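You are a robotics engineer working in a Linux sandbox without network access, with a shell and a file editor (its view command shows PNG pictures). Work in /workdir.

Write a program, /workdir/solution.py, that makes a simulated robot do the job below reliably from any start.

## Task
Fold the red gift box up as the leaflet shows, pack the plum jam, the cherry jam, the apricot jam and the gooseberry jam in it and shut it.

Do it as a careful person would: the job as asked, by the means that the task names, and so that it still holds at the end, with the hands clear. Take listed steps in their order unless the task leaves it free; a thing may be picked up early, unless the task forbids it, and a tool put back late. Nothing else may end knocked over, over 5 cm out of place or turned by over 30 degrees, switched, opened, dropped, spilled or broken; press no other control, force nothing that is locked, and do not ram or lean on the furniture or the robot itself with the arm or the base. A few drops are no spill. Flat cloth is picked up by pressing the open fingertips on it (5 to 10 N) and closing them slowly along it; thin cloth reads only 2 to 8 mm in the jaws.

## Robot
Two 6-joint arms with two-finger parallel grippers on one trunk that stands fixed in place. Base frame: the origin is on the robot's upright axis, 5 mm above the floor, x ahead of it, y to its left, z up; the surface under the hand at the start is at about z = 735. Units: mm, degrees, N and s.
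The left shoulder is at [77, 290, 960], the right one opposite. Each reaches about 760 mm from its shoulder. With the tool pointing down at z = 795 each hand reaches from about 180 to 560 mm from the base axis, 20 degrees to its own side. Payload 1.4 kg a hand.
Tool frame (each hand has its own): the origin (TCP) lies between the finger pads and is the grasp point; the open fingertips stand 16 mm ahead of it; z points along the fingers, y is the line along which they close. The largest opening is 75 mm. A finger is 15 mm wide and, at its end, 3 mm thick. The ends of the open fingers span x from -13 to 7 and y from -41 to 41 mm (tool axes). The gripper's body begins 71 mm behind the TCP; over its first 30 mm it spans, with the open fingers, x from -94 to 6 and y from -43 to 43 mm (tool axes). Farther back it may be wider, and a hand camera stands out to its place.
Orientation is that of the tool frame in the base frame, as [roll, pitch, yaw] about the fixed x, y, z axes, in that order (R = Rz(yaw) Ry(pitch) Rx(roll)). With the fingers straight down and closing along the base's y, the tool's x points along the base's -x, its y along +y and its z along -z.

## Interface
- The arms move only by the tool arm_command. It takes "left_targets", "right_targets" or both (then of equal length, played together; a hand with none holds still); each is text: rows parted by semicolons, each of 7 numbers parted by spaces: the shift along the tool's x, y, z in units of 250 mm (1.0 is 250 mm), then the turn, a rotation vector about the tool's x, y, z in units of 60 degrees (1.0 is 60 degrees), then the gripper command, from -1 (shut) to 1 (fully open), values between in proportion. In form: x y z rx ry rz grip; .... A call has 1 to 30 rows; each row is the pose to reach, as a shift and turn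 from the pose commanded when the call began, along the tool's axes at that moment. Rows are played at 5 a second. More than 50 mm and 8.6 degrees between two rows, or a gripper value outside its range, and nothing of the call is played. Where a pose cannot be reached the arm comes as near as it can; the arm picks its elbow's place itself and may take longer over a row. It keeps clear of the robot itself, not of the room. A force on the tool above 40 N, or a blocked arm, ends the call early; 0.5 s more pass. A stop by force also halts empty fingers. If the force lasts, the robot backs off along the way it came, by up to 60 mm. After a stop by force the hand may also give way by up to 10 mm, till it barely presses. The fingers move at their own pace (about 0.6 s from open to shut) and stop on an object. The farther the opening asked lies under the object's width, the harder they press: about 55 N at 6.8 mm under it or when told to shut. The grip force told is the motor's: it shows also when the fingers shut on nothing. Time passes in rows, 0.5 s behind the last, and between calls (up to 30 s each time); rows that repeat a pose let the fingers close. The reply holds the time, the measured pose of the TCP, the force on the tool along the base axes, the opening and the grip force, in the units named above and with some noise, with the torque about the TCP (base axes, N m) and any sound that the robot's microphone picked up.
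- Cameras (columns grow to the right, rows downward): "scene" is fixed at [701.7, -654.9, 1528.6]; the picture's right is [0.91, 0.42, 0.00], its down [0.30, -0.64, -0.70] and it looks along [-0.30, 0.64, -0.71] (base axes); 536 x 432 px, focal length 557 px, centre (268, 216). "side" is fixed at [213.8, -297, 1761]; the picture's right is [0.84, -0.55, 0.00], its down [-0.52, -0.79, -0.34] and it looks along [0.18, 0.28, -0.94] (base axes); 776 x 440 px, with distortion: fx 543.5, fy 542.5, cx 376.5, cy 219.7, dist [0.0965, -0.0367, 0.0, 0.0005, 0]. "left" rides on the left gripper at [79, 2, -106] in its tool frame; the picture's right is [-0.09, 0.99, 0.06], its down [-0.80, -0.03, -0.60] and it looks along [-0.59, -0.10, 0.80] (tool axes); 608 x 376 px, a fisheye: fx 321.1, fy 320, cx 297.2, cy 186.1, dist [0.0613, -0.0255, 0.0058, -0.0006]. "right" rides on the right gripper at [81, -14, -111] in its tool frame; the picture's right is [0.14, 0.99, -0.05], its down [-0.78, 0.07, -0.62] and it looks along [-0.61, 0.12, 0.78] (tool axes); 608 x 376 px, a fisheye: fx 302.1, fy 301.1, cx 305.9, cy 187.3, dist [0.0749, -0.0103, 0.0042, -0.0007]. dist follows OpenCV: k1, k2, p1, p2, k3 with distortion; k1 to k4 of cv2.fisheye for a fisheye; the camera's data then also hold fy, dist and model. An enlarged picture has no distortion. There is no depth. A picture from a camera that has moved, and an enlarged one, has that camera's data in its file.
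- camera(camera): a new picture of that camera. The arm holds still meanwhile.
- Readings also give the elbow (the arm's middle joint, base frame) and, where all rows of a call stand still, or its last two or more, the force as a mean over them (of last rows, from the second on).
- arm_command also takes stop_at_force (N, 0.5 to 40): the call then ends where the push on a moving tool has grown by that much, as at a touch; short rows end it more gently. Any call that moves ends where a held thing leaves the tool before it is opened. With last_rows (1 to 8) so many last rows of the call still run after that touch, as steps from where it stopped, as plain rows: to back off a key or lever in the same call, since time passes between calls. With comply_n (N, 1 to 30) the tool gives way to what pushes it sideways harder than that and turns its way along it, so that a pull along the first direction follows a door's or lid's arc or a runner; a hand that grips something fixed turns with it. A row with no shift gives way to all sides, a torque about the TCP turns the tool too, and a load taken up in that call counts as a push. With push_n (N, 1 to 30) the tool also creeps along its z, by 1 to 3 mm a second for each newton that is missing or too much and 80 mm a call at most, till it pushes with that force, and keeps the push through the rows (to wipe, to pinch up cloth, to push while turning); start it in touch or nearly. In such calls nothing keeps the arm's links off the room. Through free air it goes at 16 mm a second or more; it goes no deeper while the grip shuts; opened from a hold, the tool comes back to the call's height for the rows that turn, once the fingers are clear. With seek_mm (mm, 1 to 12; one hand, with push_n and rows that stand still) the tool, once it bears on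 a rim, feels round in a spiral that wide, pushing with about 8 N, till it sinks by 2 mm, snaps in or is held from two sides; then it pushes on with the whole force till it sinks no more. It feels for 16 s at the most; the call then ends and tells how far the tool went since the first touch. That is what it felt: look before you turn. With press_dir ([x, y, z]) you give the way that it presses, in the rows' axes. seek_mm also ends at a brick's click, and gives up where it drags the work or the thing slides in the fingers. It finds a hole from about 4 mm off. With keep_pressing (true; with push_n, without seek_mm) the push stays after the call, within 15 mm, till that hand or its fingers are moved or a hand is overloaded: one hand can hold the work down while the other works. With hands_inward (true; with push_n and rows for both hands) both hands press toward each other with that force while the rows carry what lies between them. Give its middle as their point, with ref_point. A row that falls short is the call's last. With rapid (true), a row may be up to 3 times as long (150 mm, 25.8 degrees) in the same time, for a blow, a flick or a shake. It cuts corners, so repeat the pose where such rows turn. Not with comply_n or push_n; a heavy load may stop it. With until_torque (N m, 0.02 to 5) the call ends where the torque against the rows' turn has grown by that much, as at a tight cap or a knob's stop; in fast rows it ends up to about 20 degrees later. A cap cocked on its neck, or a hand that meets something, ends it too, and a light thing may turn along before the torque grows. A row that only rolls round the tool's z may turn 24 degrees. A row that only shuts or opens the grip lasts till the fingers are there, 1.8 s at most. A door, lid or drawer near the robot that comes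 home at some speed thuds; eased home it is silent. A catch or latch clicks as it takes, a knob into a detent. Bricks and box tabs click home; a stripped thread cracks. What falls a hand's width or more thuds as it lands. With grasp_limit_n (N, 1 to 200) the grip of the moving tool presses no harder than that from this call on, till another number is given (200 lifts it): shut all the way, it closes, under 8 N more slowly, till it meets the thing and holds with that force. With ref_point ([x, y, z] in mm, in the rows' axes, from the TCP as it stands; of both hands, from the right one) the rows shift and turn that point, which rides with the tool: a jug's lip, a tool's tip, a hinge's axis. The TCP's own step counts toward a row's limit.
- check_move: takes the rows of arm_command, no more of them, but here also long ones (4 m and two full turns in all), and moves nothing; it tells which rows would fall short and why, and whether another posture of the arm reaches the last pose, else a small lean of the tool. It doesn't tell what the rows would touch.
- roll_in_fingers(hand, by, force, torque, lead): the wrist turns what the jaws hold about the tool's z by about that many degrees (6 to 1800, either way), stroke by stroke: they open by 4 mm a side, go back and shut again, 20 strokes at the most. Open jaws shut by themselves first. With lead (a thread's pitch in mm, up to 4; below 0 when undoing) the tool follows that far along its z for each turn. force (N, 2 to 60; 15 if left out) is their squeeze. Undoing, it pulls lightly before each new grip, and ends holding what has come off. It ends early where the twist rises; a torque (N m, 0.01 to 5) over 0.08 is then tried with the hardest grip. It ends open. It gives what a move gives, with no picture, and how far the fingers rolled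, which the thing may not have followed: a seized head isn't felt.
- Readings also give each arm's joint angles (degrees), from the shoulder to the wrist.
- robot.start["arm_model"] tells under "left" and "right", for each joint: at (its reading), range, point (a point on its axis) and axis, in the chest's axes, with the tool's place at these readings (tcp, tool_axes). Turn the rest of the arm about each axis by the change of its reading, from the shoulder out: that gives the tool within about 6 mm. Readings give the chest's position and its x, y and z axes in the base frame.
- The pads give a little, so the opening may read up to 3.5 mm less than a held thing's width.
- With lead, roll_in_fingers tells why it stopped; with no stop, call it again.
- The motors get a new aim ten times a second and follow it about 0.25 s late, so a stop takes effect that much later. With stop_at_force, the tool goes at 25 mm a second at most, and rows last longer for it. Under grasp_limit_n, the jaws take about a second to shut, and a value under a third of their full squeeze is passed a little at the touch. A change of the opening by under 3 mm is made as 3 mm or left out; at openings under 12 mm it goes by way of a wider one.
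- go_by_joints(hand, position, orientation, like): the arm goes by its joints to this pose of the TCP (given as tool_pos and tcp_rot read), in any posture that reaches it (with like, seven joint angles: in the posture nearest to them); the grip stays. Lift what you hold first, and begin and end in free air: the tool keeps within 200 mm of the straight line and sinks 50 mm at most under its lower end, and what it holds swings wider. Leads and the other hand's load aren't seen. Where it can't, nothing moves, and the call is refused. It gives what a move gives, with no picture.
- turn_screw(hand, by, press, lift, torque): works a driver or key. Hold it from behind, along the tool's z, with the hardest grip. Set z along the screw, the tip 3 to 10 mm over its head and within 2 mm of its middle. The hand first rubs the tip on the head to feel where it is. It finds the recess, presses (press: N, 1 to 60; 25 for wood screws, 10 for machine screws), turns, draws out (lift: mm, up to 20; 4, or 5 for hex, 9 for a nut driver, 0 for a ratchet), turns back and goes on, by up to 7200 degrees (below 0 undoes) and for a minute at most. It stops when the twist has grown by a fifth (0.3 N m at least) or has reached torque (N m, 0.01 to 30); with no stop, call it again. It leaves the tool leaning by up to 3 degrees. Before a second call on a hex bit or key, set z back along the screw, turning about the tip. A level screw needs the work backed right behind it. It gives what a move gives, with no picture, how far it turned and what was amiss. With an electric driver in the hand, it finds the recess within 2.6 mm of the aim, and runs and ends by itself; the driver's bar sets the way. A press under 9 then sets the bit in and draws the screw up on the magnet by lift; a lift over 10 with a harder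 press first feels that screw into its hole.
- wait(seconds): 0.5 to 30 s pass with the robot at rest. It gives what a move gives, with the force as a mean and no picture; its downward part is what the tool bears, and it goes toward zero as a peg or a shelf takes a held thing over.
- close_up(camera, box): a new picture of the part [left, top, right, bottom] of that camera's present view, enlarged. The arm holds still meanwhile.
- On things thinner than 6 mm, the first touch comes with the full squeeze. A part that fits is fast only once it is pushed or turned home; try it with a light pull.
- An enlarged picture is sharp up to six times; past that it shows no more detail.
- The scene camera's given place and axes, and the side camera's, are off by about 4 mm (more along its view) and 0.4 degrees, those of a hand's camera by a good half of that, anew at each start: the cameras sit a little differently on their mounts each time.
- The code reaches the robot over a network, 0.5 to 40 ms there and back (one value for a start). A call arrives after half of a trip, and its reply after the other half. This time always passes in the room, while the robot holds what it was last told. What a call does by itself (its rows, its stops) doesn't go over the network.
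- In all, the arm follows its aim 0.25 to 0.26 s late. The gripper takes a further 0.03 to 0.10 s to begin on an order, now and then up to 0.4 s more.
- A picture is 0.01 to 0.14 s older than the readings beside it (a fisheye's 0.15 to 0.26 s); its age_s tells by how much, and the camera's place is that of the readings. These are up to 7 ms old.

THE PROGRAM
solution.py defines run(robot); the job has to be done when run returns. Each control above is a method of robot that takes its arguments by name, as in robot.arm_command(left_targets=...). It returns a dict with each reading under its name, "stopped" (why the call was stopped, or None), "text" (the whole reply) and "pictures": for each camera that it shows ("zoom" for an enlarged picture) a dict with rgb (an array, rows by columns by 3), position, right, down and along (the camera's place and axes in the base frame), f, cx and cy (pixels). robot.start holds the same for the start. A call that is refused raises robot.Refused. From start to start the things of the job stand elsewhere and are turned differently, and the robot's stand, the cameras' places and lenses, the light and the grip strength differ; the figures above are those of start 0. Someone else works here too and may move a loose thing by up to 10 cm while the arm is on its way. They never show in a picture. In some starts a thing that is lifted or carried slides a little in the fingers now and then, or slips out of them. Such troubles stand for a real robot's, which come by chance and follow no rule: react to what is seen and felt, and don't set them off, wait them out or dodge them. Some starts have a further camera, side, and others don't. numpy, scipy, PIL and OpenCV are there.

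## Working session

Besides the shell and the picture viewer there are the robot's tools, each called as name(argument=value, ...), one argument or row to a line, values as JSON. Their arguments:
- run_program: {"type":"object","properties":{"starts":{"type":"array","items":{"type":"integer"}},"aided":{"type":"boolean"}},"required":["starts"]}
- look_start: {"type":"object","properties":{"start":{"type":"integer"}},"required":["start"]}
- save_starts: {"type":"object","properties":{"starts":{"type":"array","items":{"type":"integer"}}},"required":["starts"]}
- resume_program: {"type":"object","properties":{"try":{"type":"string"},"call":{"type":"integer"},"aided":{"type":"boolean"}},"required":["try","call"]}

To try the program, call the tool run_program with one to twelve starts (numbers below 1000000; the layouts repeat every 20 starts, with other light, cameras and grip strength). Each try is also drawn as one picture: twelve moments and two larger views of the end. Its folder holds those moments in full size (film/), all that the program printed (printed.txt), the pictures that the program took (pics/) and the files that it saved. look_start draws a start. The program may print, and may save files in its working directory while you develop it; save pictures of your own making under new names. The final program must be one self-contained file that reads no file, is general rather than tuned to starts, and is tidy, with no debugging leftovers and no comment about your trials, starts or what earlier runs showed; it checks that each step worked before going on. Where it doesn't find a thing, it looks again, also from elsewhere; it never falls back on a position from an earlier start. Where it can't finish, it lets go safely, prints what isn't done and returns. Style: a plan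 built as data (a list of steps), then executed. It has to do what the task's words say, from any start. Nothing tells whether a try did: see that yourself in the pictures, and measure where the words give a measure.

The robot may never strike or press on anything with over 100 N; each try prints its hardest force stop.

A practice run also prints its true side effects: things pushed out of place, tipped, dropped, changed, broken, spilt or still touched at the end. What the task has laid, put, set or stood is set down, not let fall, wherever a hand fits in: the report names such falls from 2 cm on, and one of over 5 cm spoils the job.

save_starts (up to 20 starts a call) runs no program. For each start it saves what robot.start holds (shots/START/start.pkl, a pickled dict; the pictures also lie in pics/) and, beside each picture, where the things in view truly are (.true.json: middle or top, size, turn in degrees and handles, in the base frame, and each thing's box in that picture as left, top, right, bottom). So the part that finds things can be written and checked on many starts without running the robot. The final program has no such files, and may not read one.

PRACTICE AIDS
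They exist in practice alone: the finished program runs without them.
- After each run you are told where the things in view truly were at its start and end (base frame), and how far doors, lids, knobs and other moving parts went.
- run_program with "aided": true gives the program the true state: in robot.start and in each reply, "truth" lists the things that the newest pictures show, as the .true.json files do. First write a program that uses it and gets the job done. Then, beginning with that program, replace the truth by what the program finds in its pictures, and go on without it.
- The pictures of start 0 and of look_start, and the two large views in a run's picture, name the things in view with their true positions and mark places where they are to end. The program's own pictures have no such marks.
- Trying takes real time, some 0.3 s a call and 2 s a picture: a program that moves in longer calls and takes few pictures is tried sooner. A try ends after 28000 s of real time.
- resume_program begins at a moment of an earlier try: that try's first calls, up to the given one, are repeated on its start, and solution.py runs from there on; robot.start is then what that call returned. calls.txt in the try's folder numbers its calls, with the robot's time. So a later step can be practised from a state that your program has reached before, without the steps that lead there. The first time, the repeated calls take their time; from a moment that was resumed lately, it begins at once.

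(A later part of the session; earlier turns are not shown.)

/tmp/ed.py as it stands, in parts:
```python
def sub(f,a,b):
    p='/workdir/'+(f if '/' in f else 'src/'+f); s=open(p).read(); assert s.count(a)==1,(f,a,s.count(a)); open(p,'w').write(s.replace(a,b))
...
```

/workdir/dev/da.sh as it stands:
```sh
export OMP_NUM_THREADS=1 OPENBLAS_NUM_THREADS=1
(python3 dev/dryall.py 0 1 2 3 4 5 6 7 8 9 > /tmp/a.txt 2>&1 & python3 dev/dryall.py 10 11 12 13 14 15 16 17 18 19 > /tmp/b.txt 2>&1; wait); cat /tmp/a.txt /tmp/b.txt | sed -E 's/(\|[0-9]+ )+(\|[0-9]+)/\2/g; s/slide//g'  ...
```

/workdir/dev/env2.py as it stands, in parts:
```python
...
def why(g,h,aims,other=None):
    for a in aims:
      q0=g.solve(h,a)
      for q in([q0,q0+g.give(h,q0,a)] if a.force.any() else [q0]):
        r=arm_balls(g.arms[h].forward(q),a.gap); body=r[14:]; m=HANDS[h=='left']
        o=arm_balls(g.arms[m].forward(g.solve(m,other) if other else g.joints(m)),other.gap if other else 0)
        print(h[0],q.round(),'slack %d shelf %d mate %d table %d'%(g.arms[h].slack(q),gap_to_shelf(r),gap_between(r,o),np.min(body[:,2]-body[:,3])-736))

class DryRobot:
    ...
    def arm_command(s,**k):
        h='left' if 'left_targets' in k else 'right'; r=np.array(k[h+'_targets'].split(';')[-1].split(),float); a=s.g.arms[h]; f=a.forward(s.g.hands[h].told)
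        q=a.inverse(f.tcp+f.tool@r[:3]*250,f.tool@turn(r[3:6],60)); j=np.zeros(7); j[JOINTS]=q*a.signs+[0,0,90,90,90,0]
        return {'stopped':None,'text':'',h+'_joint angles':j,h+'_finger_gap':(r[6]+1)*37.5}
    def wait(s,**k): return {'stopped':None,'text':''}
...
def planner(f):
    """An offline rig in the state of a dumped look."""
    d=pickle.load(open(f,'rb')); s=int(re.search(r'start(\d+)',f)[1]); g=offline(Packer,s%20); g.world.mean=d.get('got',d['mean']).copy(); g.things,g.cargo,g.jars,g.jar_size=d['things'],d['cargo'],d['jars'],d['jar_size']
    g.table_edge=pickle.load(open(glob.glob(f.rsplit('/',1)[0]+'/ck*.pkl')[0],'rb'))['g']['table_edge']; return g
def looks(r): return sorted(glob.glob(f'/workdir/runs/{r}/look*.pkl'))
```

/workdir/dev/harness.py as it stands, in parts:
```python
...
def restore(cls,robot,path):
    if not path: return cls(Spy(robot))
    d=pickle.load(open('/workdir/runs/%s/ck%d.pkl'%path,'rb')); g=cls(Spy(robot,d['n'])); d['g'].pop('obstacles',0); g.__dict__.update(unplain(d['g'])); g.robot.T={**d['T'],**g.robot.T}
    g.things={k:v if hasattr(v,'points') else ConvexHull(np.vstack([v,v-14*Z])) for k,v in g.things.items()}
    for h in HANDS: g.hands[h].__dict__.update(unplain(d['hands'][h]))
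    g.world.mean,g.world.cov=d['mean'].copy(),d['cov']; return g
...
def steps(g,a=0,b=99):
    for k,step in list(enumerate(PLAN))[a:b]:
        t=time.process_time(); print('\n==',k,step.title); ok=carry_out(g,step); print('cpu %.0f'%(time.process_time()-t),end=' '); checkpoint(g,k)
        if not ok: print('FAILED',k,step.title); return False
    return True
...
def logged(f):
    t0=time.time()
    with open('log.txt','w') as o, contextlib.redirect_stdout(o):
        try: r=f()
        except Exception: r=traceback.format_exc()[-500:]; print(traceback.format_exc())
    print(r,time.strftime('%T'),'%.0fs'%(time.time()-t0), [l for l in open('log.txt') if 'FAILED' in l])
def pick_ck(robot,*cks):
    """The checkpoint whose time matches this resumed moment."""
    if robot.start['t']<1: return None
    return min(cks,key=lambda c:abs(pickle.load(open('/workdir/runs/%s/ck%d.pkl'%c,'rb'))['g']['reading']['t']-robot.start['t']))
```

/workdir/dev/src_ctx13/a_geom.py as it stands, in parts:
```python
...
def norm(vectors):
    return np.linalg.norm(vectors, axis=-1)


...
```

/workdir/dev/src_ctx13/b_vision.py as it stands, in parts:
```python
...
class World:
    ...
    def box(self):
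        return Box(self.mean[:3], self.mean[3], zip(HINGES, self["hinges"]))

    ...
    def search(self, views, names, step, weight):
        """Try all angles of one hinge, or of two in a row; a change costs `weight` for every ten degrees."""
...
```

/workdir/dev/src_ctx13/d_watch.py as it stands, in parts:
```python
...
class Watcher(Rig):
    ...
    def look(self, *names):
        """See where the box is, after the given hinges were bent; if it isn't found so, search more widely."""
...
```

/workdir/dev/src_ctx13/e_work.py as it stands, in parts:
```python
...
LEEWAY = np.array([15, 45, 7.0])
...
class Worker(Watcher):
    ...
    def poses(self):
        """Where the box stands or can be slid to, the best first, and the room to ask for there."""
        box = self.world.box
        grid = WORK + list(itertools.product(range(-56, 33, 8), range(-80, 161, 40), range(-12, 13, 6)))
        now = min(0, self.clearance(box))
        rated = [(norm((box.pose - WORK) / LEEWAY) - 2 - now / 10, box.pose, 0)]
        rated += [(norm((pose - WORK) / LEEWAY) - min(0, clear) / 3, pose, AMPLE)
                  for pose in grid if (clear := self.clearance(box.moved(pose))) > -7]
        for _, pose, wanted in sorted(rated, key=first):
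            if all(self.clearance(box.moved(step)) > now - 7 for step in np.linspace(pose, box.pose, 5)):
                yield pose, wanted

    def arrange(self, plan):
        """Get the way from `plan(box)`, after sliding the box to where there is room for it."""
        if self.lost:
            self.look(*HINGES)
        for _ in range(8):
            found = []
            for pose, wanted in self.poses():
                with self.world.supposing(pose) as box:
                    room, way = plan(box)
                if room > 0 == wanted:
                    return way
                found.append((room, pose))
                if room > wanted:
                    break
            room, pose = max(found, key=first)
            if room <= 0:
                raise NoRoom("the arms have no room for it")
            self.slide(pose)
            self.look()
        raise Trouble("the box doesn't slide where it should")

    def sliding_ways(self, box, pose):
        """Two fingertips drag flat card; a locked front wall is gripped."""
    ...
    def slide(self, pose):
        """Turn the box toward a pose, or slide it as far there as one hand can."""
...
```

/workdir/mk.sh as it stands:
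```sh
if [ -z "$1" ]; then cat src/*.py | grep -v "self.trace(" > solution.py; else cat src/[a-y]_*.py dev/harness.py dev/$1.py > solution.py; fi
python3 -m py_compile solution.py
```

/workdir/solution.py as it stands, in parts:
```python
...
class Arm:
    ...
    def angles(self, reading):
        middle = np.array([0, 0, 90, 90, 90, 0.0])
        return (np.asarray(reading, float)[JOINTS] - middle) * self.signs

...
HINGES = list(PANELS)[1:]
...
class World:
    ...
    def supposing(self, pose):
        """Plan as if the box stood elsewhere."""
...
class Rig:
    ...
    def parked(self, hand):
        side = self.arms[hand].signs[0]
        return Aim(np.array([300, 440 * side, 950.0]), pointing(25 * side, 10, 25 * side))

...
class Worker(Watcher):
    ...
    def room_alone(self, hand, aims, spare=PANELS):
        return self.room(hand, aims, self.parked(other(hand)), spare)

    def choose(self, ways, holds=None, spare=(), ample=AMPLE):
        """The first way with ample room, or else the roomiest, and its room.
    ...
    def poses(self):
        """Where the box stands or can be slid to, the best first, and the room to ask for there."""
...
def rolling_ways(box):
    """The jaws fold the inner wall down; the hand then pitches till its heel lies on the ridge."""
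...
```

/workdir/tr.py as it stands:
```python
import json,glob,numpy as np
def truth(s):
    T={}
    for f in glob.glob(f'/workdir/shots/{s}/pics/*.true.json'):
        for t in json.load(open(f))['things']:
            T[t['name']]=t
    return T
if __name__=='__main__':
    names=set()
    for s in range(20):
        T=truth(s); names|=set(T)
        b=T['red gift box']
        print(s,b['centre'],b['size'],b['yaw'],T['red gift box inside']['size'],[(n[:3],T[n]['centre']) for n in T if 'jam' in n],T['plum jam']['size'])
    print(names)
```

```bash
cd /workdir; cp dev/final_102.py solution.py; grep -n "slide" runs/104_start3010/log.txt | cut -c1-200; cat > dev/an90.py <<'E'
exec(open('/workdir/dev/env2.py').read())
g=planner(looks('104_start3010')[-1]); b=g.world.box; print(b.pose,{k:round(v) for k,v in b.angles.items()})
print(g.world.mean[len(HINGES)+4:][:40])
def plan(box): return g.choose(rolling_ways(box),floor_pins)
for yaw in (-18,-12,-6,0):
  print('yaw',yaw)
  for y in (-55,-15,25,65):
    row=[]
    for x in (337,353,361,369,385):
      with g.world.supposing(np.array([x,y,yaw],float)) as box: row.append(plan(box)[0])
    print(y,np.array(row))
for k,(pose,w) in zip(range(10),g.poses()):
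    with g.world.supposing(pose) as box: print(pose,w,plan(box)[0])
way=next(rolling_ways(b)); 
for a in [*way.aims,*way.back]: print('%.1f'%g.room_alone('left',[a],()),end=' ')
print(); why(g,'left',way.back[:1],g.parked('right'))
E
time python3 dev/an90.py
```

```text
15:slide [361. -55.  -6.]: |: box=331,-52,-14 l(3,-30,4 g70)|: box=342,-54,-13 l(4,-30,4 g70)|: box=355,-56,-11 l(6,-30,4 g70)|
21:slide [361. -15.  -6.]: |: box=340,-45,-12 l(3,-27,2 g70)|: box=350,-35,-12 LS=73 l(3,-25,2 g70)|: box=358,-26,-11 l(5,-23,2 g70)|
[351.1 -18.9 -12.4] {'front': 52, 'top': 13, 'inner': 32, 'back': -1, 'lid': 1, 'flap': -1, 'left side': 82, 'left front ear': 84, 'left back ear': 80, 'left wing': 0, 'right side': 82, 'right front ear': 82, 'right back ear': 82, 'right wing': 0}
[  0.4   0.2  -1.6  -0.2   0.2  -0.   -0.5  -2.2   2.2  -0.2  -0.2   0.4  -0.7   1.   -1.6   0.    0.1   0.1  -0.4   0.5   2.1  -0.1   0.   -0.   -0.1   0.1  -0.1  -3.8   0.2  -0.6  -0.1  -0.1  -0.
  -0.7  -0.5   4.9 -15.8  -0.8   2.4   0.3]
yaw -18
-55 [0 0 0 0 0]
-15 [5.2 0.  0.  0.  0. ]
25 [8.9 5.8 4.4 0.2 0. ]
65 [ 5.7  7.9 11.   9.3  1.4]
yaw -12
-55 [0.3 0.  0.  0.  0. ]
-15 [7.  4.6 0.4 0.  0. ]
25 [11.7  9.1 10.4  6.6  0. ]
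65 [10.1 10.6 11.  11.   6.8]
yaw -6
-55 [7.2 0.9 0.  0.  0. ]
-15 [6.4 7.9 8.4 4.3 0. ]
25 [12.5  7.  11.  11.   5.4]
65 [11.5  6.8 11.  11.  11. ]
yaw 0
-55 [ 8.  10.7  6.5  2.   0. ]
-15 [ 7.2 11.  11.  11.   4.4]
25 [ 6.2 11.  11.  11.  11. ]
65 [12.3 10.5 11.  11.  11. ]
[351.1 -18.9 -12.4] 0 3.844070774586008
[361. -15.  -6.] 6.0 8.381451394295219
[353. -15.  -6.] 6.0 7.881650738580618
[369. -15.  -6.] 6.0 4.291078980954747
[361. -15. -12.] 6.0 0.36079037498463506
[361. -15.   0.] 6.0 10.999133093678484
[361. -55.  -6.] 6.0 0
[361.  25.  -6.] 6.0 10.999661115766822
[353. -15. -12.] 6.0 4.561928202912812
[353. -15.   0.] 6.0 10.999162498027475
28.9 28.9 28.9 28.9 28.9 28.9 28.9 3.8 6.5 6.5 28.9 
l [ 34.  66. -31.  -7. -10.  20.] slack 5 shelf 44 mate 365 table 45
l [ 34.  75. -27. -15. -10.  20.] slack 12 shelf 44 mate 377 table -35
real	0m34.862s
user	0m34.964s
sys	0m0.056s
```

```bash
cd /workdir; cat > dev/an91.py <<'E'
import re,glob,sys,numpy as np
np.set_printoptions(suppress=True,precision=1,linewidth=200)
R={'drag':[], 'grip':[], 'swivel':[]}
for f in sorted(sum((glob.glob(f'/workdir/runs/{p}*/log.txt') for p in sys.argv[1:]),[])):
    t=open(f).read(); m=re.search(r'bias \[(.*?)\]',t)
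    if not m: continue
    bias=np.array(m[1].split(),float)[[0,1,3]]; L=t.split('\n'); cur=None
    for i,l in enumerate(L):
        s=re.search(r'slide \[(.*?)\]',l); bs=[np.array(b,float) for b in re.findall(r'box=(-?\d+),(-?\d+),(-?\d+)',l)]
        if s and cur is not None:
            goal=np.array(s[1].split(),float)-bias; nb=bs+[np.array(b,float) for b in re.findall(r'box=(-?\d+),(-?\d+),(-?\d+)',L[i+1])]; end=(nb or [cur])[-1]
            end=end+.5*np.sign(end); st=cur+.5*np.sign(cur)
            k='drag' if ' g70' in l or ' g69' in l else 'grip' if re.search(r' g(8|9|10)\)',l) else 'swivel'
            d=(goal-st)[:2]; n=np.linalg.norm(d); R[k].append((n,(goal-end)[:2]@d/max(n,1e-6),goal[2]-st[2],goal[2]-end[2]))
        if bs: cur=bs[-1]
for k,v in R.items():
    v=np.array(v).reshape(-1,4); print(k,len(v))
    for a,b in ((0,10),(10,20),(20,40),(40,70),(70,300)):
        s=v[(v[:,0]>=a)&(v[:,0]<b)]
        if len(s): print('  dist',a,b,len(s),'short',np.percentile(s[:,1],[0,10,50,90,100]),'yaw asked',np.abs(s[:,2]).mean().round(1),'left',np.percentile(s[:,3]*np.sign(s[:,2]),[10,50,90]))
E
python3 dev/an91.py 07 08 09
```

```text
Traceback (most recent call last):
  File "/workdir/dev/an91.py", line 11, in <module>
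    goal=np.array(s[1].split(),float)-bias; nb=bs+[np.array(b,float) for b in re.findall(r'box=(-?\d+),(-?\d+),(-?\d+)',L[i+1])]; end=(nb or [cur])[-1]
                                                                                                                        ~^^^^^
IndexError: list index out of range
```

```bash
cd /workdir; sed -i "s/L=t.split('\\\\n'); cur/L=t.split('\\\\n')+['']; cur/" dev/an91.py; python3 dev/an91.py 07 08 09
```

```text
drag 145
  dist 0 10 10 short [1.9 6.4 8.1 8.9 9.1] yaw asked 4.9 left [ 0.5  0.8 13. ]
  dist 10 20 13 short [-3.7 -3.   3.3  9.4 11.6] yaw asked 3.4 left [0.2 0.8 8. ]
  dist 20 40 27 short [-1.8  0.   3.5  9.3 12.8] yaw asked 5.8 left [1.4 3.8 7.2]
  dist 40 70 56 short [ 0.9  3.1  7.4 12.  20.7] yaw asked 4.8 left [-0.2  2.2  6.9]
  dist 70 300 39 short [ 4.9  9.1 15.6 22.5 30.1] yaw asked 4.6 left [-1.3  3.8  8.5]
grip 70
  dist 0 10 12 short [-1.7 -0.4  2.   5.3  5.9] yaw asked 6.3 left [-0.5  0.1  1.3]
  dist 10 20 7 short [-2.9 -1.5  2.8  3.5  4.1] yaw asked 8.3 left [-0.1  0.8  1.9]
  dist 20 40 18 short [-2.  -0.1  3.3  5.1  5.6] yaw asked 5.1 left [-0.6  0.5  1.7]
  dist 40 70 25 short [0.2 0.8 2.8 5.3 6.5] yaw asked 5.4 left [-0.6  0.2  1.4]
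  dist 70 300 8 short [0.1 0.7 2.8 6.2 6.6] yaw asked 9.2 left [0.2 0.6 1.5]
swivel 67
  dist 0 10 6 short [-13.8 -10.8   7.8  14.5  15.6] yaw asked 15.8 left [-2.9  2.  21. ]
  dist 10 20 14 short [-0.2  7.7 18.1 26.1 35.8] yaw asked 7.6 left [-2.6  3.3  6.7]
  dist 20 40 6 short [24.7 28.5 38.3 44.7 45.5] yaw asked 15.3 left [-1.8  9.1 14.4]
  dist 40 70 22 short [38.4 42.4 56.3 65.9 73.8] yaw asked 11.2 left [-1.9  4.7  7.2]
  dist 70 300 19 short [ 69.8  74.9  99.3 203.6 204.2] yaw asked 13.7 left [-2.6  2.5  6.2]
```

```bash
cd /workdir; python3 - <<'E'
exec(open('/workdir/ed.py').read())
f='src/e_work.py'
sub(f,'''            self.look(*HINGES)
        for _ in range(8):
            found = []
''','''            self.look(*HINGES)
        balked = []  # poses to which a slide has brought the box no nearer; those round them are a last resort
        for _ in range(8):
            found, before = [], self.world.box.pose
''')
sub(f,'''                    return way
                found.append((room, pose))
''','''                    return way
                if any(norm((pose - each)[:2]) < 20 for each in balked):
                    room /= 100
                found.append((room, pose))
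''')
sub(f,'''            self.slide(pose)
            self.look()
''','''            self.slide(pose)
            self.look()
            if norm((self.world.box.pose - pose) / LEEWAY) > norm((before - pose) / LEEWAY) - 0.15:
                balked.append(pose)
''')
sub(f,'''        box = self.world.box
        ways = (self.choose(self.sliding_ways(box, box.pose + share * (pose - box.pose)))[1] for share in (1, 0.6, 0.3))
''','''        box = self.world.box
        shift = pose - box.pose
        if not box.locked:  # the arm's softness would swallow a short drag
            shift[:2] *= 14 / np.clip(norm(shift[:2]), 7, 14)
        ways = (self.choose(self.sliding_ways(box, box.pose + share * shift))[1] for share in (1, 0.6, 0.3))
''')
E
grep -n "def pose" -B2 -A4 src/a_geom.py; grep -n "self.pose" src/a_geom.py; grep "^cpu" runs/104_start3010/log.txt | tail -1; grep "^cpu" runs/097_start2014/log.txt | grep " 3\]"
cat > dev/x24.py <<'E'
import glob,re
def ck(r,k): return r,int(re.search(r'ck (\d+) %d\]'%k,open(f'/workdir/runs/{r}/log.txt').read())[1])
CKS={ck('104_start3010',8):9,ck('097_start2014',3):4}
def run(robot):
    c=pick_ck(robot,*CKS); g=restore(J,robot,c); k=CKS[c]
    def go():
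        if k==9:
            for _ in range(3):
                if g.world.box.pose[0]<364: g.slide(np.array([371,-15,-12.5])); g.look()
        return steps(g,k,10 if k==9 else 6)
    logged(go)
E
sh mk.sh x24
```

```text
341:        self.pose, self.axes = np.r_[self.place[:2], yaw], turn(Z, yaw)
cpu 5 [ck 585 8]
cpu 17 [ck 385 3]
```

resume_program(
  try="104_start3010",
  call=585,
  aided=true,
)

```text
start 3010: the program ran to its end; ended at 1202 s after 111 calls; force stops 1, the hardest at 60 N; side effects: none; picture: runs/105_start3010/film.png
truly, at the start (base frame, mm): red gift box middle [323.0, -49.0, 747.0], turned 166.0 degrees; plum jam middle [550.0, -84.0, 772.0], turned 155.0 degrees; red gift box inside top [323.0, -51.0, 749.0], turned 166.0 degrees; cherry jam middle [560.0, -159.0, 772.0], turned -177.0 degrees; apricot jam middle [551.0, -11.0, 772.0], turned -4.0 degrees; gooseberry jam middle [545.0, 73.0, 772.0], turned 148.0 degrees; red gift box wall top middle [356.0, 78.0, 747.0], turned to -0.0 degrees (shut 90.0, open 0.0); red gift box front wall middle [349.0, 50.0, 747.0], turned to -0.0 degrees (shut 90.0, open 0.0); red gift box left lid wing middle [376.0, -272.0, 747.0], turned to 0.0 degrees (shut 90.0, open 0.0); red gift box inner wall middle [363.0, 105.0, 747.0], turned to -0.0 degrees (shut 90.0, open 0.0); red gift box left back ear middle [411.0, -177.0, 747.0], turned to 0.0 degrees (shut 90.0, open 0.0); red gift box right front ear middle [235.0, 79.0, 747.0], turned to -0.0 degrees (shut 90.0, open 0.0); red gift box lid middle [274.0, -242.0, 747.0], turned to -0.0 degrees (shut 90.0, open 0.0); red gift box back wall middle [298.0, -148.0, 747.0], turned to -0.0 degrees (shut 90.0, open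 0.0); red gift box right side middle [210.0, -20.0, 747.0], turned to 0.0 degrees (shut 90.0, open 0.0); red gift box left front ear middle [462.0, 21.0, 747.0], turned to -0.0 degrees (shut 90.0, open 0.0)
truly, at the end (base frame, mm): red gift box middle [366.0, -17.0, 748.0], turned 168.0 degrees; plum jam middle [550.0, -84.0, 772.0], turned 155.0 degrees; red gift box inside top [366.0, -19.0, 749.0], turned 168.0 degrees; cherry jam middle [560.0, -159.0, 772.0], turned -177.0 degrees; apricot jam middle [551.0, -11.0, 772.0], turned -4.0 degrees; gooseberry jam middle [545.0, 73.0, 772.0], turned 148.0 degrees; red gift box lid flap middle [304.0, -303.0, 748.0], turned to 0.0 degrees (shut 90.0, open 0.0); red gift box lid middle [324.0, -212.0, 747.0], turned to -0.0 degrees (shut 90.0, open 0.0); red gift box left lid wing middle [427.0, -238.0, 748.0], turned to 0.1 degrees (shut 90.0, open 0.0); red gift box right lid wing middle [219.0, -193.0, 748.0], turned to 0.1 degrees (shut 90.0, open 0.0); red gift box back wall middle [344.0, -117.0, 748.0], turned to 0.0 degrees (shut 90.0, open 0.0); red gift box left back ear middle [412.0, -107.0, 774.0], turned to 80.8 degrees (shut 90.0, open 0.0); red gift box right back ear middle [288.0, -79.0, 774.0], turned to 82.4 degrees (shut 90.0, open 0.0); red gift box right front ear middle [320.0, 68.0, 774.0], turned to 89.6 degrees (shut 90.0, open 0.0); red gift box wall top middle [382.0, 55.0, 799.0], turned to 82.3 degrees (shut 90.0, open 0.0); red gift box front wall middle [382.0, 58.0, 773.0], turned to 89.5 degrees (shut 90.0, open 0.0)
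truly, parts that move: red gift box wall top turns from 90 (shut) to 0 (open) degrees: -0 at the start, -0.2 to 83.3 on the way, 82.3 at the end; red gift box front wall turns from 90 (shut) to 0 (open) degrees: -0 at the start, -1.1 to 92.3 on the way, 89.5 at the end; red gift box left lid wing turns from 90 (shut) to 0 (open) degrees: 0 at the start, 0 to 0.1 on the way, 0.1 at the end; red gift box inner wall turns from 90 (shut) to 0 (open) degrees: -0 at the start, -0 to 123 on the way, 96.8 at the end; red gift box left back ear turns from 90 (shut) to 0 (open) degrees: 0 at the start, -12.4 to 136.5 on the way, 80.8 at the end; red gift box right front ear turns from 90 (shut) to 0 (open) degrees: -0 at the start, -18 to 136.3 on the way, 89.6 at the end; red gift box lid turns from 90 (shut) to 0 (open) degrees: -0 at the start, -0.1 to 0.2 on the way, -0 at the end; red gift box back wall turns from 90 (shut) to 0 (open) degrees: -0 at the start, -0 to 0.4 on the way, 0 at the end
True 10:08:00 148s []
```

```bash
cd /workdir; cat runs/105_start3010/log.txt | cut -c1-1300; grep -n "^HEEL\|^TIP\|^STIFF" src/a_geom.py
```

```text
slide [371.  -15.  -12.5]: box=352,-19,-12 front=52 top=28 inner=19 LS=83 LFE=84 LBE=81 RS=83 RFE=82 RBE=82|: box=357,-18,-12 l(0,-31,3 g70)|: box=364,-17,-12 front=51 LFE=83 l(1,-31,2 g70)|: box=371,-16,-12 l(1,-31,2 g70)|
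look box=372,-15,-12 s 0.91 p1.3/0.1 

== 9 roll the front wall over till it locks
slide [361. -15.  -6.]: |: box=371,-15,-12 l(-7,-32,3 g69)|: box=370,-15,-12 l(-8,-31,3 g69)|: box=366,-15,-11 l(-8,-28,2 g69)|
look  s 0.88 p1.0/-0.1 
slide [361. -15.  -6.]: |:  l(-8,-32,2 g69)|: box=365,-15,-11 l(-8,-32,3 g69)|: box=364,-15,-11 l(-8,-31,2 g69)|
look  s 0.87 p1.8/0.3 
:  l(-57,124,74 g50)|: front=84 top=30 LS=82 LFE=88 RS=81 RFE=88 l(-57,66,76 g50)|: front=91 top=47 inner=45 LFE=98 RS=82 RFE=97 l(-57,81,28 g47)|: top=36 inner=77 LS=83 LFE=94 RFE=94 l(-58,77,29 g37)|: front=89 top=33 inner=103 LS=84 LFE=90 RS=84 RFE=90 l(-57,77,33 g25)|: top=39 inner=110 LS=85 RS=85 l(-57,77,33 g19)|: front=90 top=52 inner=121 LS=87 RS=87 l(-57,73,35 g11)|: front=91 top=56 inner=122 LS=88 RS=88 l(60,75,74 g8)|: top=57 l(59,75,72 g8)|: front=90 top=58 l(59,75,71 g8)|: inner=121 l(58,75,70 g8)|:  l(57,76,68 g8)|: top=59 l(56,77,63 g8)|  ~ heard: click, click
roll the front wall over till it locks: the left arm stopped: stopped in row 1 (left hand): the force on the tool passed its limit at 60 N (the readings are from after the stop); the commanded pose is now the measured one

look box=366,-17,-12 top=82 inner=97 LS=89 RS=89 s 0.94 p1.1/0.0 
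cpu 6 [ck 696 9]
129:STIFFNESS = np.array([80, 80, 80, 10, 10, 10.0])  # N m per radian
135:TIP = np.array([0, 0, 16.0])
136:HEEL = np.array([-87.0, 0, -71])  # the far edge of the gripper's body
```

```bash
cd /workdir; cat > dev/an92.py <<'E'
exec(open('/workdir/dev/env2.py').read())
g=planner(looks('104_start3010')[-1]); g.world.mean[[0,1,3]]=365,-15,-12.5
def slide(pose):
    d=(pose-g.world.box.pose)[:2]; n=norm(d); g.world.mean[:2]+=d*max(0,n-13)/max(n,1); print('to',pose,'got',g.world.box.pose)
g.slide=slide; g.look=lambda *a:None
t=time.time(); w=g.arrange(lambda box:g.choose(rolling_ways(box),floor_pins)); print(w.hand,time.time()-t)
E
python3 dev/an92.py
```

```text
to [361. -15.  -6.] got [365.  -15.  -12.5]
to [361.  25.  -6.] got [362.3  12.1 -12.5]
left 4.352059841156006
```

resume_program(
  try="097_start2014",
  call=385,
  aided=true,
)

```text
start 2014: the program ran to its end; ended at 964 s after 156 calls; force stops 0; side effects: none; picture: runs/106_start2014/film.png
truly, at the start (base frame, mm): red gift box middle [258.0, 101.0, 735.0], turned 176.0 degrees; plum jam middle [521.0, 6.0, 763.0], turned 99.0 degrees; red gift box inside top [257.0, 100.0, 737.0], turned 176.0 degrees; cherry jam middle [492.0, 224.0, 763.0], turned 63.0 degrees; apricot jam middle [514.0, 139.0, 763.0], turned -86.0 degrees; gooseberry jam middle [504.0, 81.0, 763.0], turned -111.0 degrees; red gift box back wall middle [250.0, -1.0, 735.0], turned to -0.0 degrees (shut 90.0, open 0.0); red gift box lid middle [243.0, -98.0, 735.0], turned to 0.0 degrees (shut 90.0, open 0.0); red gift box left back ear middle [367.0, -9.0, 735.0], turned to 0.0 degrees (shut 90.0, open 0.0); red gift box left lid wing middle [349.0, -108.0, 735.0], turned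 to 0.0 degrees (shut 90.0, open 0.0); red gift box right back ear middle [134.0, 8.0, 735.0], turned to 0.0 degrees (shut 90.0, open 0.0); red gift box right lid wing middle [137.0, -93.0, 735.0], turned to 0.0 degrees (shut 90.0, open 0.0); red gift box left side middle [374.0, 93.0, 735.0], turned to 0.0 degrees (shut 90.0, open 0.0); red gift box lid flap middle [237.0, -190.0, 735.0], turned to 0.0 degrees (shut 90.0, open 0.0); red gift box right side middle [141.0, 110.0, 735.0], turned to 0.0 degrees (shut 90.0, open 0.0); red gift box inner wall middle [269.0, 260.0, 735.0], turned to -0.0 degrees (shut 90.0, open 0.0)
truly, at the end (base frame, mm): red gift box middle [350.0, 17.0, 736.0], turned 178.0 degrees; plum jam middle [522.0, 6.0, 763.0], turned 99.0 degrees; red gift box inside top [350.0, 15.0, 737.0], turned 178.0 degrees; cherry jam middle [494.0, 224.0, 763.0], turned 62.0 degrees; apricot jam middle [516.0, 139.0, 763.0], turned -86.0 degrees; gooseberry jam middle [505.0, 81.0, 763.0], turned -111.0 degrees; red gift box lid flap middle [340.0, -275.0, 736.0], turned to 0.0 degrees (shut 90.0, open 0.0); red gift box lid middle [343.0, -182.0, 735.0], turned to 0.0 degrees (shut 90.0, open 0.0); red gift box inner wall middle [355.0, 176.0, 736.0], turned to 0.0 degrees (shut 90.0, open 0.0); red gift box right lid wing middle [236.0, -182.0, 736.0], turned to 0.1 degrees (shut 90.0, open 0.0); red gift box wall top middle [354.0, 148.0, 736.0], turned to 0.0 degrees (shut 90.0, open 0.0); red gift box left lid wing middle [449.0, -189.0, 736.0], turned to 0.1 degrees (shut 90.0, open 0.0); red gift box right front ear middle [287.0, 97.0, 764.0], turned to 80.8 degrees (shut 90.0, open 0.0); red gift box front wall middle [353.0, 119.0, 736.0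], turned to 0.4 degrees (shut 90.0, open 0.0); red gift box right back ear middle [252.0, -82.0, 761.0], turned to 0.2 degrees (shut 90.0, open 0.0); red gift box left front ear middle [418.0, 91.0, 764.0], turned to 83.2 degrees (shut 90.0, open 0.0)
truly, parts that move: red gift box back wall turns from 90 (shut) to 0 (open) degrees: -0 at the start, -0.9 to 0.2 on the way, -0 at the end; red gift box lid turns from 90 (shut) to 0 (open) degrees: 0 at the start, -0.1 to 0.8 on the way, 0 at the end; red gift box left back ear turns from 90 (shut) to 0 (open) degrees: 0 at the start, -9.9 to 0.3 on the way, 0.3 at the end; red gift box left lid wing turns from 90 (shut) to 0 (open) degrees: 0 at the start, 0 to 0.1 on the way, 0.1 at the end; red gift box right back ear turns from 90 (shut) to 0 (open) degrees: 0 at the start, -9.5 to 0.2 on the way, 0.2 at the end; red gift box right lid wing turns from 90 (shut) to 0 (open) degrees: 0 at the start, 0 to 0.1 on the way, 0.1 at the end; red gift box left side turns from 90 (shut) to 0 (open) degrees: 0 at the start, 0 to 139.4 on the way, 83.2 at the end; red gift box lid flap turns from 90 (shut) to 0 (open) degrees: 0 at the start, 0 to 0 on the way, 0 at the end
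True 10:19:04 214s []
```

```bash
cd /workdir; grep "slide\|^==" runs/106_start2014/log.txt | cut -c1-170; (timeout 560 sh dev/da.sh 2>&1 | tail -24 | cut -c1-150)
```

```text
== 4 fold the left front ear in
slide [353. -55.  -6.]: box=367,-9,-5 LS=82 LFE=1 RS=83|: box=366,-15,-5 l(-7,-36,1 g70)|: box=364,-28,-6 l(-7,-39,2 g70)|: box=363,-43,-6 l(-8,-41,2 g70)|
slide [353. -55.  -6.]: |:  l(-9,-36,2 g70)|:  l(-10,-37,2 g70)|: box=361,-46,-6 l(-10,-37,2 g70)|
slide [353. -55.  -6.]: |:  l(-11,-37,2 g70)|:  l(-10,-38,2 g70)|: box=360,-48,-6 l(-10,-38,2 g70)|
slide [345.  25.   0.]: |: box=356,-29,-5 l(-9,-23,0 g70)|: box=353,-7,-4 l(-10,-20,0 g70)|: box=350,15,-2 l(-12,-16,0 g70)|
== 5 fold the right front ear in
0 15s |2 (353,25,-6) |3 l4 |9 the tabs don't click home FAIL
1 21s |2 (309,-135,-6) (345,65,-6) |3 (361,-15,-12) |4 (347,-15,-6) |9 the tabs don't click home FAIL
2 12s |2 (361,-15,-6) |3 r5 |9 the tabs don't click home FAIL
3 22s |2 l3 |3 (361,-55,6) |4 l2 |6 (361,-55,-6) |9 the tabs don't click home FAIL
4 16s |2 (304,98,-6) (345,-15,-6) |3 (369,-15,-6) |6 r4 |9 the tabs don't click home FAIL
5 13s |2 (335,-51,-6) |3 (369,-15,-6) |4 l2 |9 the tabs don't click home FAIL
6 13s |2 (361,-15,-6) |3 r5 |9 the tabs don't click home FAIL
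7 13s |2 (341,108,-6) (361,-15,-6) |3 r5 |9 the tabs don't click home FAIL
8 13s |2 (361,-15,-6) |3 r5 |9 the tabs don't click home FAIL
9 14s |2 (355,-14,-6) |3 r1 r4 |9 the tabs don't click home FAIL
10 15s |2 (353,-15,-6) |3 (369,-15,-6) |4 l3 |9 the tabs don't click home FAIL
11 30s |2 (284,-33,0) (345,-95,0) |3 (361,-55,6) |4 l1 |6 r2 |9 the tabs don't click home FAIL
12 21s |2 (312,-80,0) (345,-55,0) |3 (361,25,-6) |4 l0 |9 the tabs don't click home FAIL
13 13s |2 (361,-15,-6) |3 r5 |9 the tabs don't click home FAIL
14 20s |2 (321,-15,0) |3 (361,-15,6) |9 the tabs don't click home FAIL
15 13s |2 (361,-15,-6) |3 r5 |9 the tabs don't click home FAIL
16 11s |9 the tabs don't click home FAIL
17 14s |2 (337,105,-12) |3 l0 l5 |7 r2 |9 l5 l5 l5 the tabs don't click home FAIL
18 13s |2 (361,-15,-6) |3 r5 |9 the tabs don't click home FAIL
19 14s |2 (345,25,-6) |3 (361,-15,-12) |9 the tabs don't click home FAIL
```

```bash
cd /workdir; sed -i "s/return {'stopped':None,'text':'',h+'_joint angles'/return {'stopped':None,'text':'click',h+'_joint angles'/" dev/env2.py; (timeout 570 sh dev/da.sh 2>&1 | tail -24 | cut -c1-130); sh mk.sh; cp solution.py dev/final_107.py; cp -r src dev/src_ctx13b; awk 'length>120' solution.py | wc -l; diff dev/final_102.py solution.py
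```

```text
0 25s |2 (353,25,-6) |3 l4 |19 l5 |20
1 31s |2 (309,-135,-6) (345,65,-6) |3 (361,-15,-12) |4 (347,-15,-6) |14 r1 |20
2 22s |2 (361,-15,-6) |3 r5 |13 r2 |20
3 35s |2 l3 |3 (361,-55,6) |4 l2 |6 (361,-55,-6) |13 r3 |14 (361,-15,-6) |16 r4 |18 r5 |20
4 23s |2 (304,98,-6) (345,-15,-6) |3 (369,-15,-6) |6 r4 |13 r4 |20
5 25s |2 (335,-51,-6) |3 (369,-15,-6) |4 l2 |13 r1 |16 r3 |17 l5 |19 r5 |20
6 24s |2 (361,-15,-6) |3 r5 |17 r5 |20
7 26s |2 (341,108,-6) (361,-15,-6) |3 r5 |13 (361,-15,-12) |14 r5 |20
8 25s |2 (361,-15,-6) |3 r5 |13 r4 |16 r2 |19 r4 |20
9 24s |2 (355,-14,-6) |3 r1 r4 |13 r4 |20
10 26s |2 (353,-15,-6) |3 (369,-15,-6) |4 l3 |13 (361,-15,-12) |14 r3 |20
11 37s |2 (284,-33,0) (345,-95,0) |3 (361,-55,6) |4 l1 |6 r2 |10 r3 |13 (361,-15,-6) |16 l3 |20
12 30s |2 (312,-80,0) (345,-55,0) |3 (361,25,-6) |4 l0 |20
13 24s |2 (361,-15,-6) |3 r5 |13 r1 |20
14 28s |2 (321,-15,0) |3 (361,-15,6) |13 (361,-15,-6) |18 l2 |20
15 26s |2 (361,-15,-6) |3 r5 |20
16 23s |13 (361,-15,-6) |20
17 28s |2 (337,105,-12) |3 l0 l5 |7 r2 |9 l5 |10 (337,25,-12) |12 (345,65,-12) |14 r4 r1 |15 (361,65,0) |16 (353,65,-6) |17 r5 |20
18 24s |2 (361,-15,-6) |3 r5 |20
19 25s |2 (345,25,-6) |3 (361,-15,-12) |14 r2 |20
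0
1413a1414
>         balked = []  # poses to which a slide has brought the box no nearer; those round them are a last resort
1415c1416
<             found = []
---
>             found, before = [], self.world.box.pose
1420a1422,1423
>                 if any(norm((pose - each)[:2]) < 20 for each in balked):
>                     room /= 100
1428a1432,1433
>             if norm((self.world.box.pose - pose) / LEEWAY) > norm((before - pose) / LEEWAY) - 0.15:
>                 balked.append(pose)
1458c1463,1466
<         ways = (self.choose(self.sliding_ways(box, box.pose + share * (pose - box.pose)))[1] for share in (1, 0.6, 0.3))
---
>         shift = pose - box.pose
>         if not box.locked:  # the arm's softness would swallow a short drag
>             shift[:2] *= 14 / np.clip(norm(shift[:2]), 7, 14)
>         ways = (self.choose(self.sliding_ways(box, box.pose + share * shift))[1] for share in (1, 0.6, 0.3))
```

```bash
cd /workdir; cmp solution.py dev/final_107.py && echo same; ls runs | tail -4; grep -c "trace\|pickle\|truth" solution.py; head -30 solution.py
```

```text
same
103_start3019
104_start3010
105_start3010
106_start2014
0
"""Fold the gift box up, pack the four jams in it and shut it.

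Lengths are in mm, angles in degrees and forces in N. The box frame has its origin in the
middle of the box's floor; u points to the left side, v to the front wall and z up.
"""
import itertools
import re
from collections import namedtuple
from contextlib import contextmanager, suppress
from functools import cached_property, partial
from operator import itemgetter, methodcaller as do

import cv2
import numpy as np
from scipy.ndimage import map_coordinates
from scipy.optimize import linear_sum_assignment
from scipy.spatial import ConvexHull
from scipy.spatial.distance import cdist
from scipy.spatial.transform import Rotation

# ---------------------------------------------------------------- geometry

X, Y, Z = np.eye(3)
NONE = np.zeros(3)
DOWN = np.diag([-1.0, 1.0, -1.0])
HANDS = ("left", "right")
first = itemgetter(0)


def sind(angle):
```

run_program(
  starts=[4010,4011,4012,4013,4014,4015,4016,4017,4018,4019],
)

```text
start 4010: the program ran to its end; ended at 2131 s after 1200 calls; force stops 0; side effects: none; picture: runs/107_start4010/film.png
truly, at the start (base frame, mm): red gift box middle [323.0, -49.0, 747.0], turned 166.0 degrees; plum jam middle [550.0, -84.0, 772.0], turned 155.0 degrees; red gift box inside top [323.0, -51.0, 749.0], turned 166.0 degrees; cherry jam middle [560.0, -159.0, 772.0], turned -177.0 degrees; apricot jam middle [551.0, -11.0, 772.0], turned -4.0 degrees; gooseberry jam middle [545.0, 73.0, 772.0], turned 148.0 degrees; red gift box right front ear middle [235.0, 79.0, 747.0], turned to -0.0 degrees (shut 90.0, open 0.0); red gift box back wall middle [298.0, -148.0, 747.0], turned to -0.0 degrees (shut 90.0, open 0.0); red gift box right side middle [210.0, -20.0, 747.0], turned to 0.0 degrees (shut 90.0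, open 0.0); red gift box front wall middle [349.0, 50.0, 747.0], turned to -0.0 degrees (shut 90.0, open 0.0); red gift box lid middle [274.0, -242.0, 747.0], turned to -0.0 degrees (shut 90.0, open 0.0); red gift box wall top middle [356.0, 78.0, 747.0], turned to -0.0 degrees (shut 90.0, open 0.0); red gift box inner wall middle [363.0, 105.0, 747.0], turned to -0.0 degrees (shut 90.0, open 0.0); red gift box right lid wing middle [170.0, -219.0, 747.0], turned to 0.0 degrees (shut 90.0, open 0.0); red gift box right back ear middle [185.0, -118.0, 747.0], turned to 0.0 degrees (shut 90.0, open 0.0); red gift box left lid wing middle [376.0, -272.0, 747.0], turned to 0.0 degrees (shut 90.0, open 0.0)
truly, at the end (base frame, mm): red gift box middle [363.0, 11.0, 747.0], turned 175.0 degrees; plum jam middle [323.0, -25.0, 768.0], turned 132.0 degrees; red gift box inside top [363.0, 9.0, 749.0], turned 175.0 degrees; cherry jam middle [390.0, -25.0, 768.0], turned -63.0 degrees; apricot jam middle [325.0, 45.0, 768.0], turned -70.0 degrees; gooseberry jam middle [392.0, 39.0, 768.0], turned 91.0 degrees; red gift box right front ear middle [308.0, 90.0, 773.0], turned to 89.6 degrees (shut 90.0, open 0.0); red gift box wall top middle [370.0, 84.0, 799.0], turned to 88.8 degrees (shut 90.0, open 0.0); red gift box front wall middle [370.0, 87.0, 773.0], turned to 89.4 degrees (shut 90.0, open 0.0); red gift box inner wall middle [370.0, 80.0, 774.0], turned to 90.4 degrees (shut 90.0, open 0.0); red gift box lid flap middle [369.0, 76.0, 778.0], turned to 87.4 degrees (shut 90.0, open 0.0); red gift box back wall middle [356.0, -67.0, 773.0], turned to 87.6 degrees (shut 90.0, open 0.0); red gift box right back ear middle [294.0, -57.0, 773.0], turned to 89.4 degrees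 (shut 90.0, open 0.0); red gift box left front ear middle [432.0, 78.0, 773.0], turned to 89.6 degrees (shut 90.0, open 0.0); red gift box left back ear middle [420.0, -68.0, 773.0], turned to 89.4 degrees (shut 90.0, open 0.0)
truly, parts that move: red gift box right front ear turns from 90 (shut) to 0 (open) degrees: -0 at the start, -9.2 to 136.3 on the way, 89.6 at the end; red gift box back wall turns from 90 (shut) to 0 (open) degrees: -0 at the start, -0.2 to 90.8 on the way, 87.6 at the end; red gift box right side turns from 90 (shut) to 0 (open) degrees: 0 at the start, 0 to 139 on the way, 89.3 at the end; red gift box front wall turns from 90 (shut) to 0 (open) degrees: -0 at the start, -1.4 to 92.8 on the way, 89.4 at the end; red gift box lid turns from 90 (shut) to 0 (open) degrees: -0 at the start, -0 to 92.2 on the way, 92.2 at the end; red gift box wall top turns from 90 (shut) to 0 (open) degrees: -0 at the start, -0.1 to 90.6 on the way, 88.8 at the end; red gift box inner wall turns from 90 (shut) to 0 (open) degrees: -0 at the start, -0 to 122.3 on the way, 90.4 at the end; red gift box right lid wing turns from 90 (shut) to 0 (open) degrees: 0 at the start, 0 to 172 on the way, 98.9 at the end
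roll the front wall over till it locks: the creases are still too stiff
The box is folded, packed and shut.

start 4011: the program ran to its end; ended at 2502 s after 1380 calls; force stops 1, the hardest at 40 N; side effects: none; picture: runs/107_start4011/film.png
truly, at the start (base frame, mm): red gift box middle [284.0, -33.0, 735.0], turned -166.0 degrees; plum jam middle [500.0, -18.0, 762.0], turned 23.0 degrees; red gift box inside top [284.0, -34.0, 736.0], turned -166.0 degrees; cherry jam middle [505.0, -108.0, 762.0], turned -53.0 degrees; apricot jam middle [508.0, 47.0, 762.0], turned 50.0 degrees; gooseberry jam middle [491.0, 129.0, 762.0], turned -149.0 degrees; red gift box inner wall middle [244.0, 122.0, 735.0], turned to -0.0 degrees (shut 90.0, open 0.0); red gift box wall top middle [251.0, 94.0, 735.0], turned to -0.0 degrees (shut 90.0, open 0.0); red gift box left front ear middle [372.0, 96.0, 735.0], turned to -0.0 degrees (shut 90.0, open 0.0); red gift box front wall middle [259.0, 66.0, 735.0], turned to -0.0 degrees (shut 90.0, open 0.0); red gift box back wall middle [309.0, -132.0, 735.0], turned to -0.0 degrees (shut 90.0, open 0.0); red gift box lid middle [333.0, -226.0, 735.0], turned to 0.0 degrees (shut 90.0, open 0.0); red gift box right back ear middle [196.0, -160.0, 735.0], turned to 0.0 degrees (shut 90.0, open 0.0); red gift box right lid wing middle [231.0, -255.0, 735.0], turned to 0.0 degrees (shut 90.0, open 0.0); red gift box left side middle [397.0, -4.0, 735.0], turned to 0.0 degrees (shut 90.0, open 0.0); red gift box left back ear middle [422.0, -102.0, 735.0], turned to 0.0 degrees (shut 90.0, open 0.0)
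truly, at the end (base frame, mm): red gift box middle [359.0, -28.0, 735.0], turned 176.0 degrees; plum jam middle [320.0, -59.0, 757.0], turned 4.0 degrees; red gift box inside top [359.0, -30.0, 736.0], turned 176.0 degrees; cherry jam middle [384.0, -61.0, 757.0], turned 95.0 degrees; apricot jam middle [321.0, 12.0, 757.0], turned -13.0 degrees; gooseberry jam middle [389.0, 3.0, 757.0], turned 117.0 degrees; red gift box back wall middle [353.0, -105.0, 760.0], turned to 87.8 degrees (shut 90.0, open 0.0); red gift box right back ear middle [291.0, -96.0, 760.0], turned to 91.3 degrees (shut 90.0, open 0.0); red gift box left back ear middle [416.0, -105.0, 760.0], turned to 89.8 degrees (shut 90.0, open 0.0); red gift box wall top middle [364.0, 45.0, 786.0], turned to 85.7 degrees (shut 90.0, open 0.0); red gift box right front ear middle [302.0, 50.0, 760.0], turned to 89.6 degrees (shut 90.0, open 0.0); red gift box front wall middle [364.0, 49.0, 760.0], turned to 89.5 degrees (shut 90.0, open 0.0); red gift box lid middle [359.0, -35.0, 784.0], turned to 93.6 degrees (shut 90.0, open 0.0)
truly, parts that move: red gift box inner wall turns from 90 (shut) to 0 (open) degrees: -0 at the start, -0 to 122.1 on the way, 93.4 at the end; red gift box wall top turns from 90 (shut) to 0 (open) degrees: -0 at the start, -0.1 to 88.9 on the way, 85.7 at the end; red gift box left front ear turns from 90 (shut) to 0 (open) degrees: -0 at the start, -19.3 to 129.4 on the way, 89.6 at the end; red gift box front wall turns from 90 (shut) to 0 (open) degrees: -0 at the start, -0.1 to 93 on the way, 89.5 at the end; red gift box back wall turns from 90 (shut) to 0 (open) degrees: -0 at the start, -3.5 to 90.8 on the way, 87.8 at the end; red gift box lid turns from 90 (shut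) to 0 (open) degrees: 0 at the start, -0.2 to 93.6 on the way, 93.6 at the end; red gift box right back ear turns from 90 (shut) to 0 (open) degrees: 0 at the start, -7.9 to 172 on the way, 91.3 at the end; red gift box right lid wing turns from 90 (shut) to 0 (open) degrees: 0 at the start, 0 to 172 on the way, 98.7 at the end
raise the left side: the left arm stopped: stopped in row 1 (left hand): the arm was blocked (hand on something outside); the commanded pose is now the measured one
raise the left side: the right arm stopped: stopped in row 1 (right hand): the force on the tool passed its limit at 40 N (the readings are from after the stop); the commanded pose is now the measured one
roll the front wall over till it locks: the creases are still too stiff
pack the plum jam: the jar isn't where it was
The box is folded, packed and shut.

start 4012: the program ran to its end; ended at 2194 s after 1213 calls; force stops 0; side effects: none; picture: runs/107_start4012/film.png
truly, at the start (base frame, mm): red gift box middle [312.0, -80.0, 744.0], turned 164.0 degrees; plum jam middle [515.0, 226.0, 770.0], turned 143.0 degrees; red gift box inside top [312.0, -82.0, 746.0], turned 164.0 degrees; cherry jam middle [502.0, 5.0, 770.0], turned 158.0 degrees; apricot jam middle [504.0, -70.0, 770.0], turned -103.0 degrees; gooseberry jam middle [518.0, 103.0, 770.0], turned 71.0 degrees; red gift box back wall middle [285.0, -179.0, 744.0], turned to -0.0 degrees (shut 90.0, open 0.0); red gift box left side middle [425.0, -112.0, 744.0], turned to 0.0 degrees (shut 90.0, open 0.0); red gift box left back ear middle [397.0, -210.0, 744.0], turned to 0.0 degrees (shut 90.0, open 0.0); red gift box right side middle [199.0, -48.0, 744.0], turned to 0.0 degrees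 (shut 90.0, open 0.0); red gift box right back ear middle [172.0, -146.0, 744.0], turned to 0.0 degrees (shut 90.0, open 0.0); red gift box front wall middle [340.0, 18.0, 744.0], turned to -0.0 degrees (shut 90.0, open 0.0); red gift box lid middle [258.0, -272.0, 744.0], turned to -0.0 degrees (shut 90.0, open 0.0); red gift box wall top middle [348.0, 46.0, 744.0], turned to -0.0 degrees (shut 90.0, open 0.0); red gift box left front ear middle [453.0, -13.0, 744.0], turned to -0.0 degrees (shut 90.0, open 0.0); red gift box left lid wing middle [360.0, -304.0, 744.0], turned to 0.0 degrees (shut 90.0, open 0.0)
truly, at the end (base frame, mm): red gift box middle [363.0, 14.0, 744.0], turned 175.0 degrees; plum jam middle [326.0, -8.0, 765.0], turned 17.0 degrees; red gift box inside top [363.0, 12.0, 746.0], turned 175.0 degrees; cherry jam middle [390.0, -10.0, 765.0], turned 58.0 degrees; apricot jam middle [326.0, 42.0, 765.0], turned 8.0 degrees; gooseberry jam middle [395.0, 50.0, 765.0], turned 0.0 degrees; red gift box wall top middle [369.0, 87.0, 795.0], turned to 88.8 degrees (shut 90.0, open 0.0); red gift box right front ear middle [306.0, 92.0, 770.0], turned to 89.6 degrees (shut 90.0, open 0.0); red gift box front wall middle [369.0, 90.0, 770.0], turned to 89.4 degrees (shut 90.0, open 0.0); red gift box inner wall middle [368.0, 83.0, 770.0], turned to 90.4 degrees (shut 90.0, open 0.0); red gift box lid flap middle [368.0, 79.0, 774.0], turned to 87.2 degrees (shut 90.0, open 0.0); red gift box left front ear middle [431.0, 82.0, 770.0], turned to 89.6 degrees (shut 90.0, open 0.0); red gift box back wall middle [357.0, -64.0, 770.0], turned to 87.6 degrees (shut 90.0, open 0.0); red gift box right back ear middle [294.0, -55.0, 770.0], turned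 to 89.4 degrees (shut 90.0, open 0.0); red gift box left back ear middle [420.0, -65.0, 770.0], turned to 89.5 degrees (shut 90.0, open 0.0)
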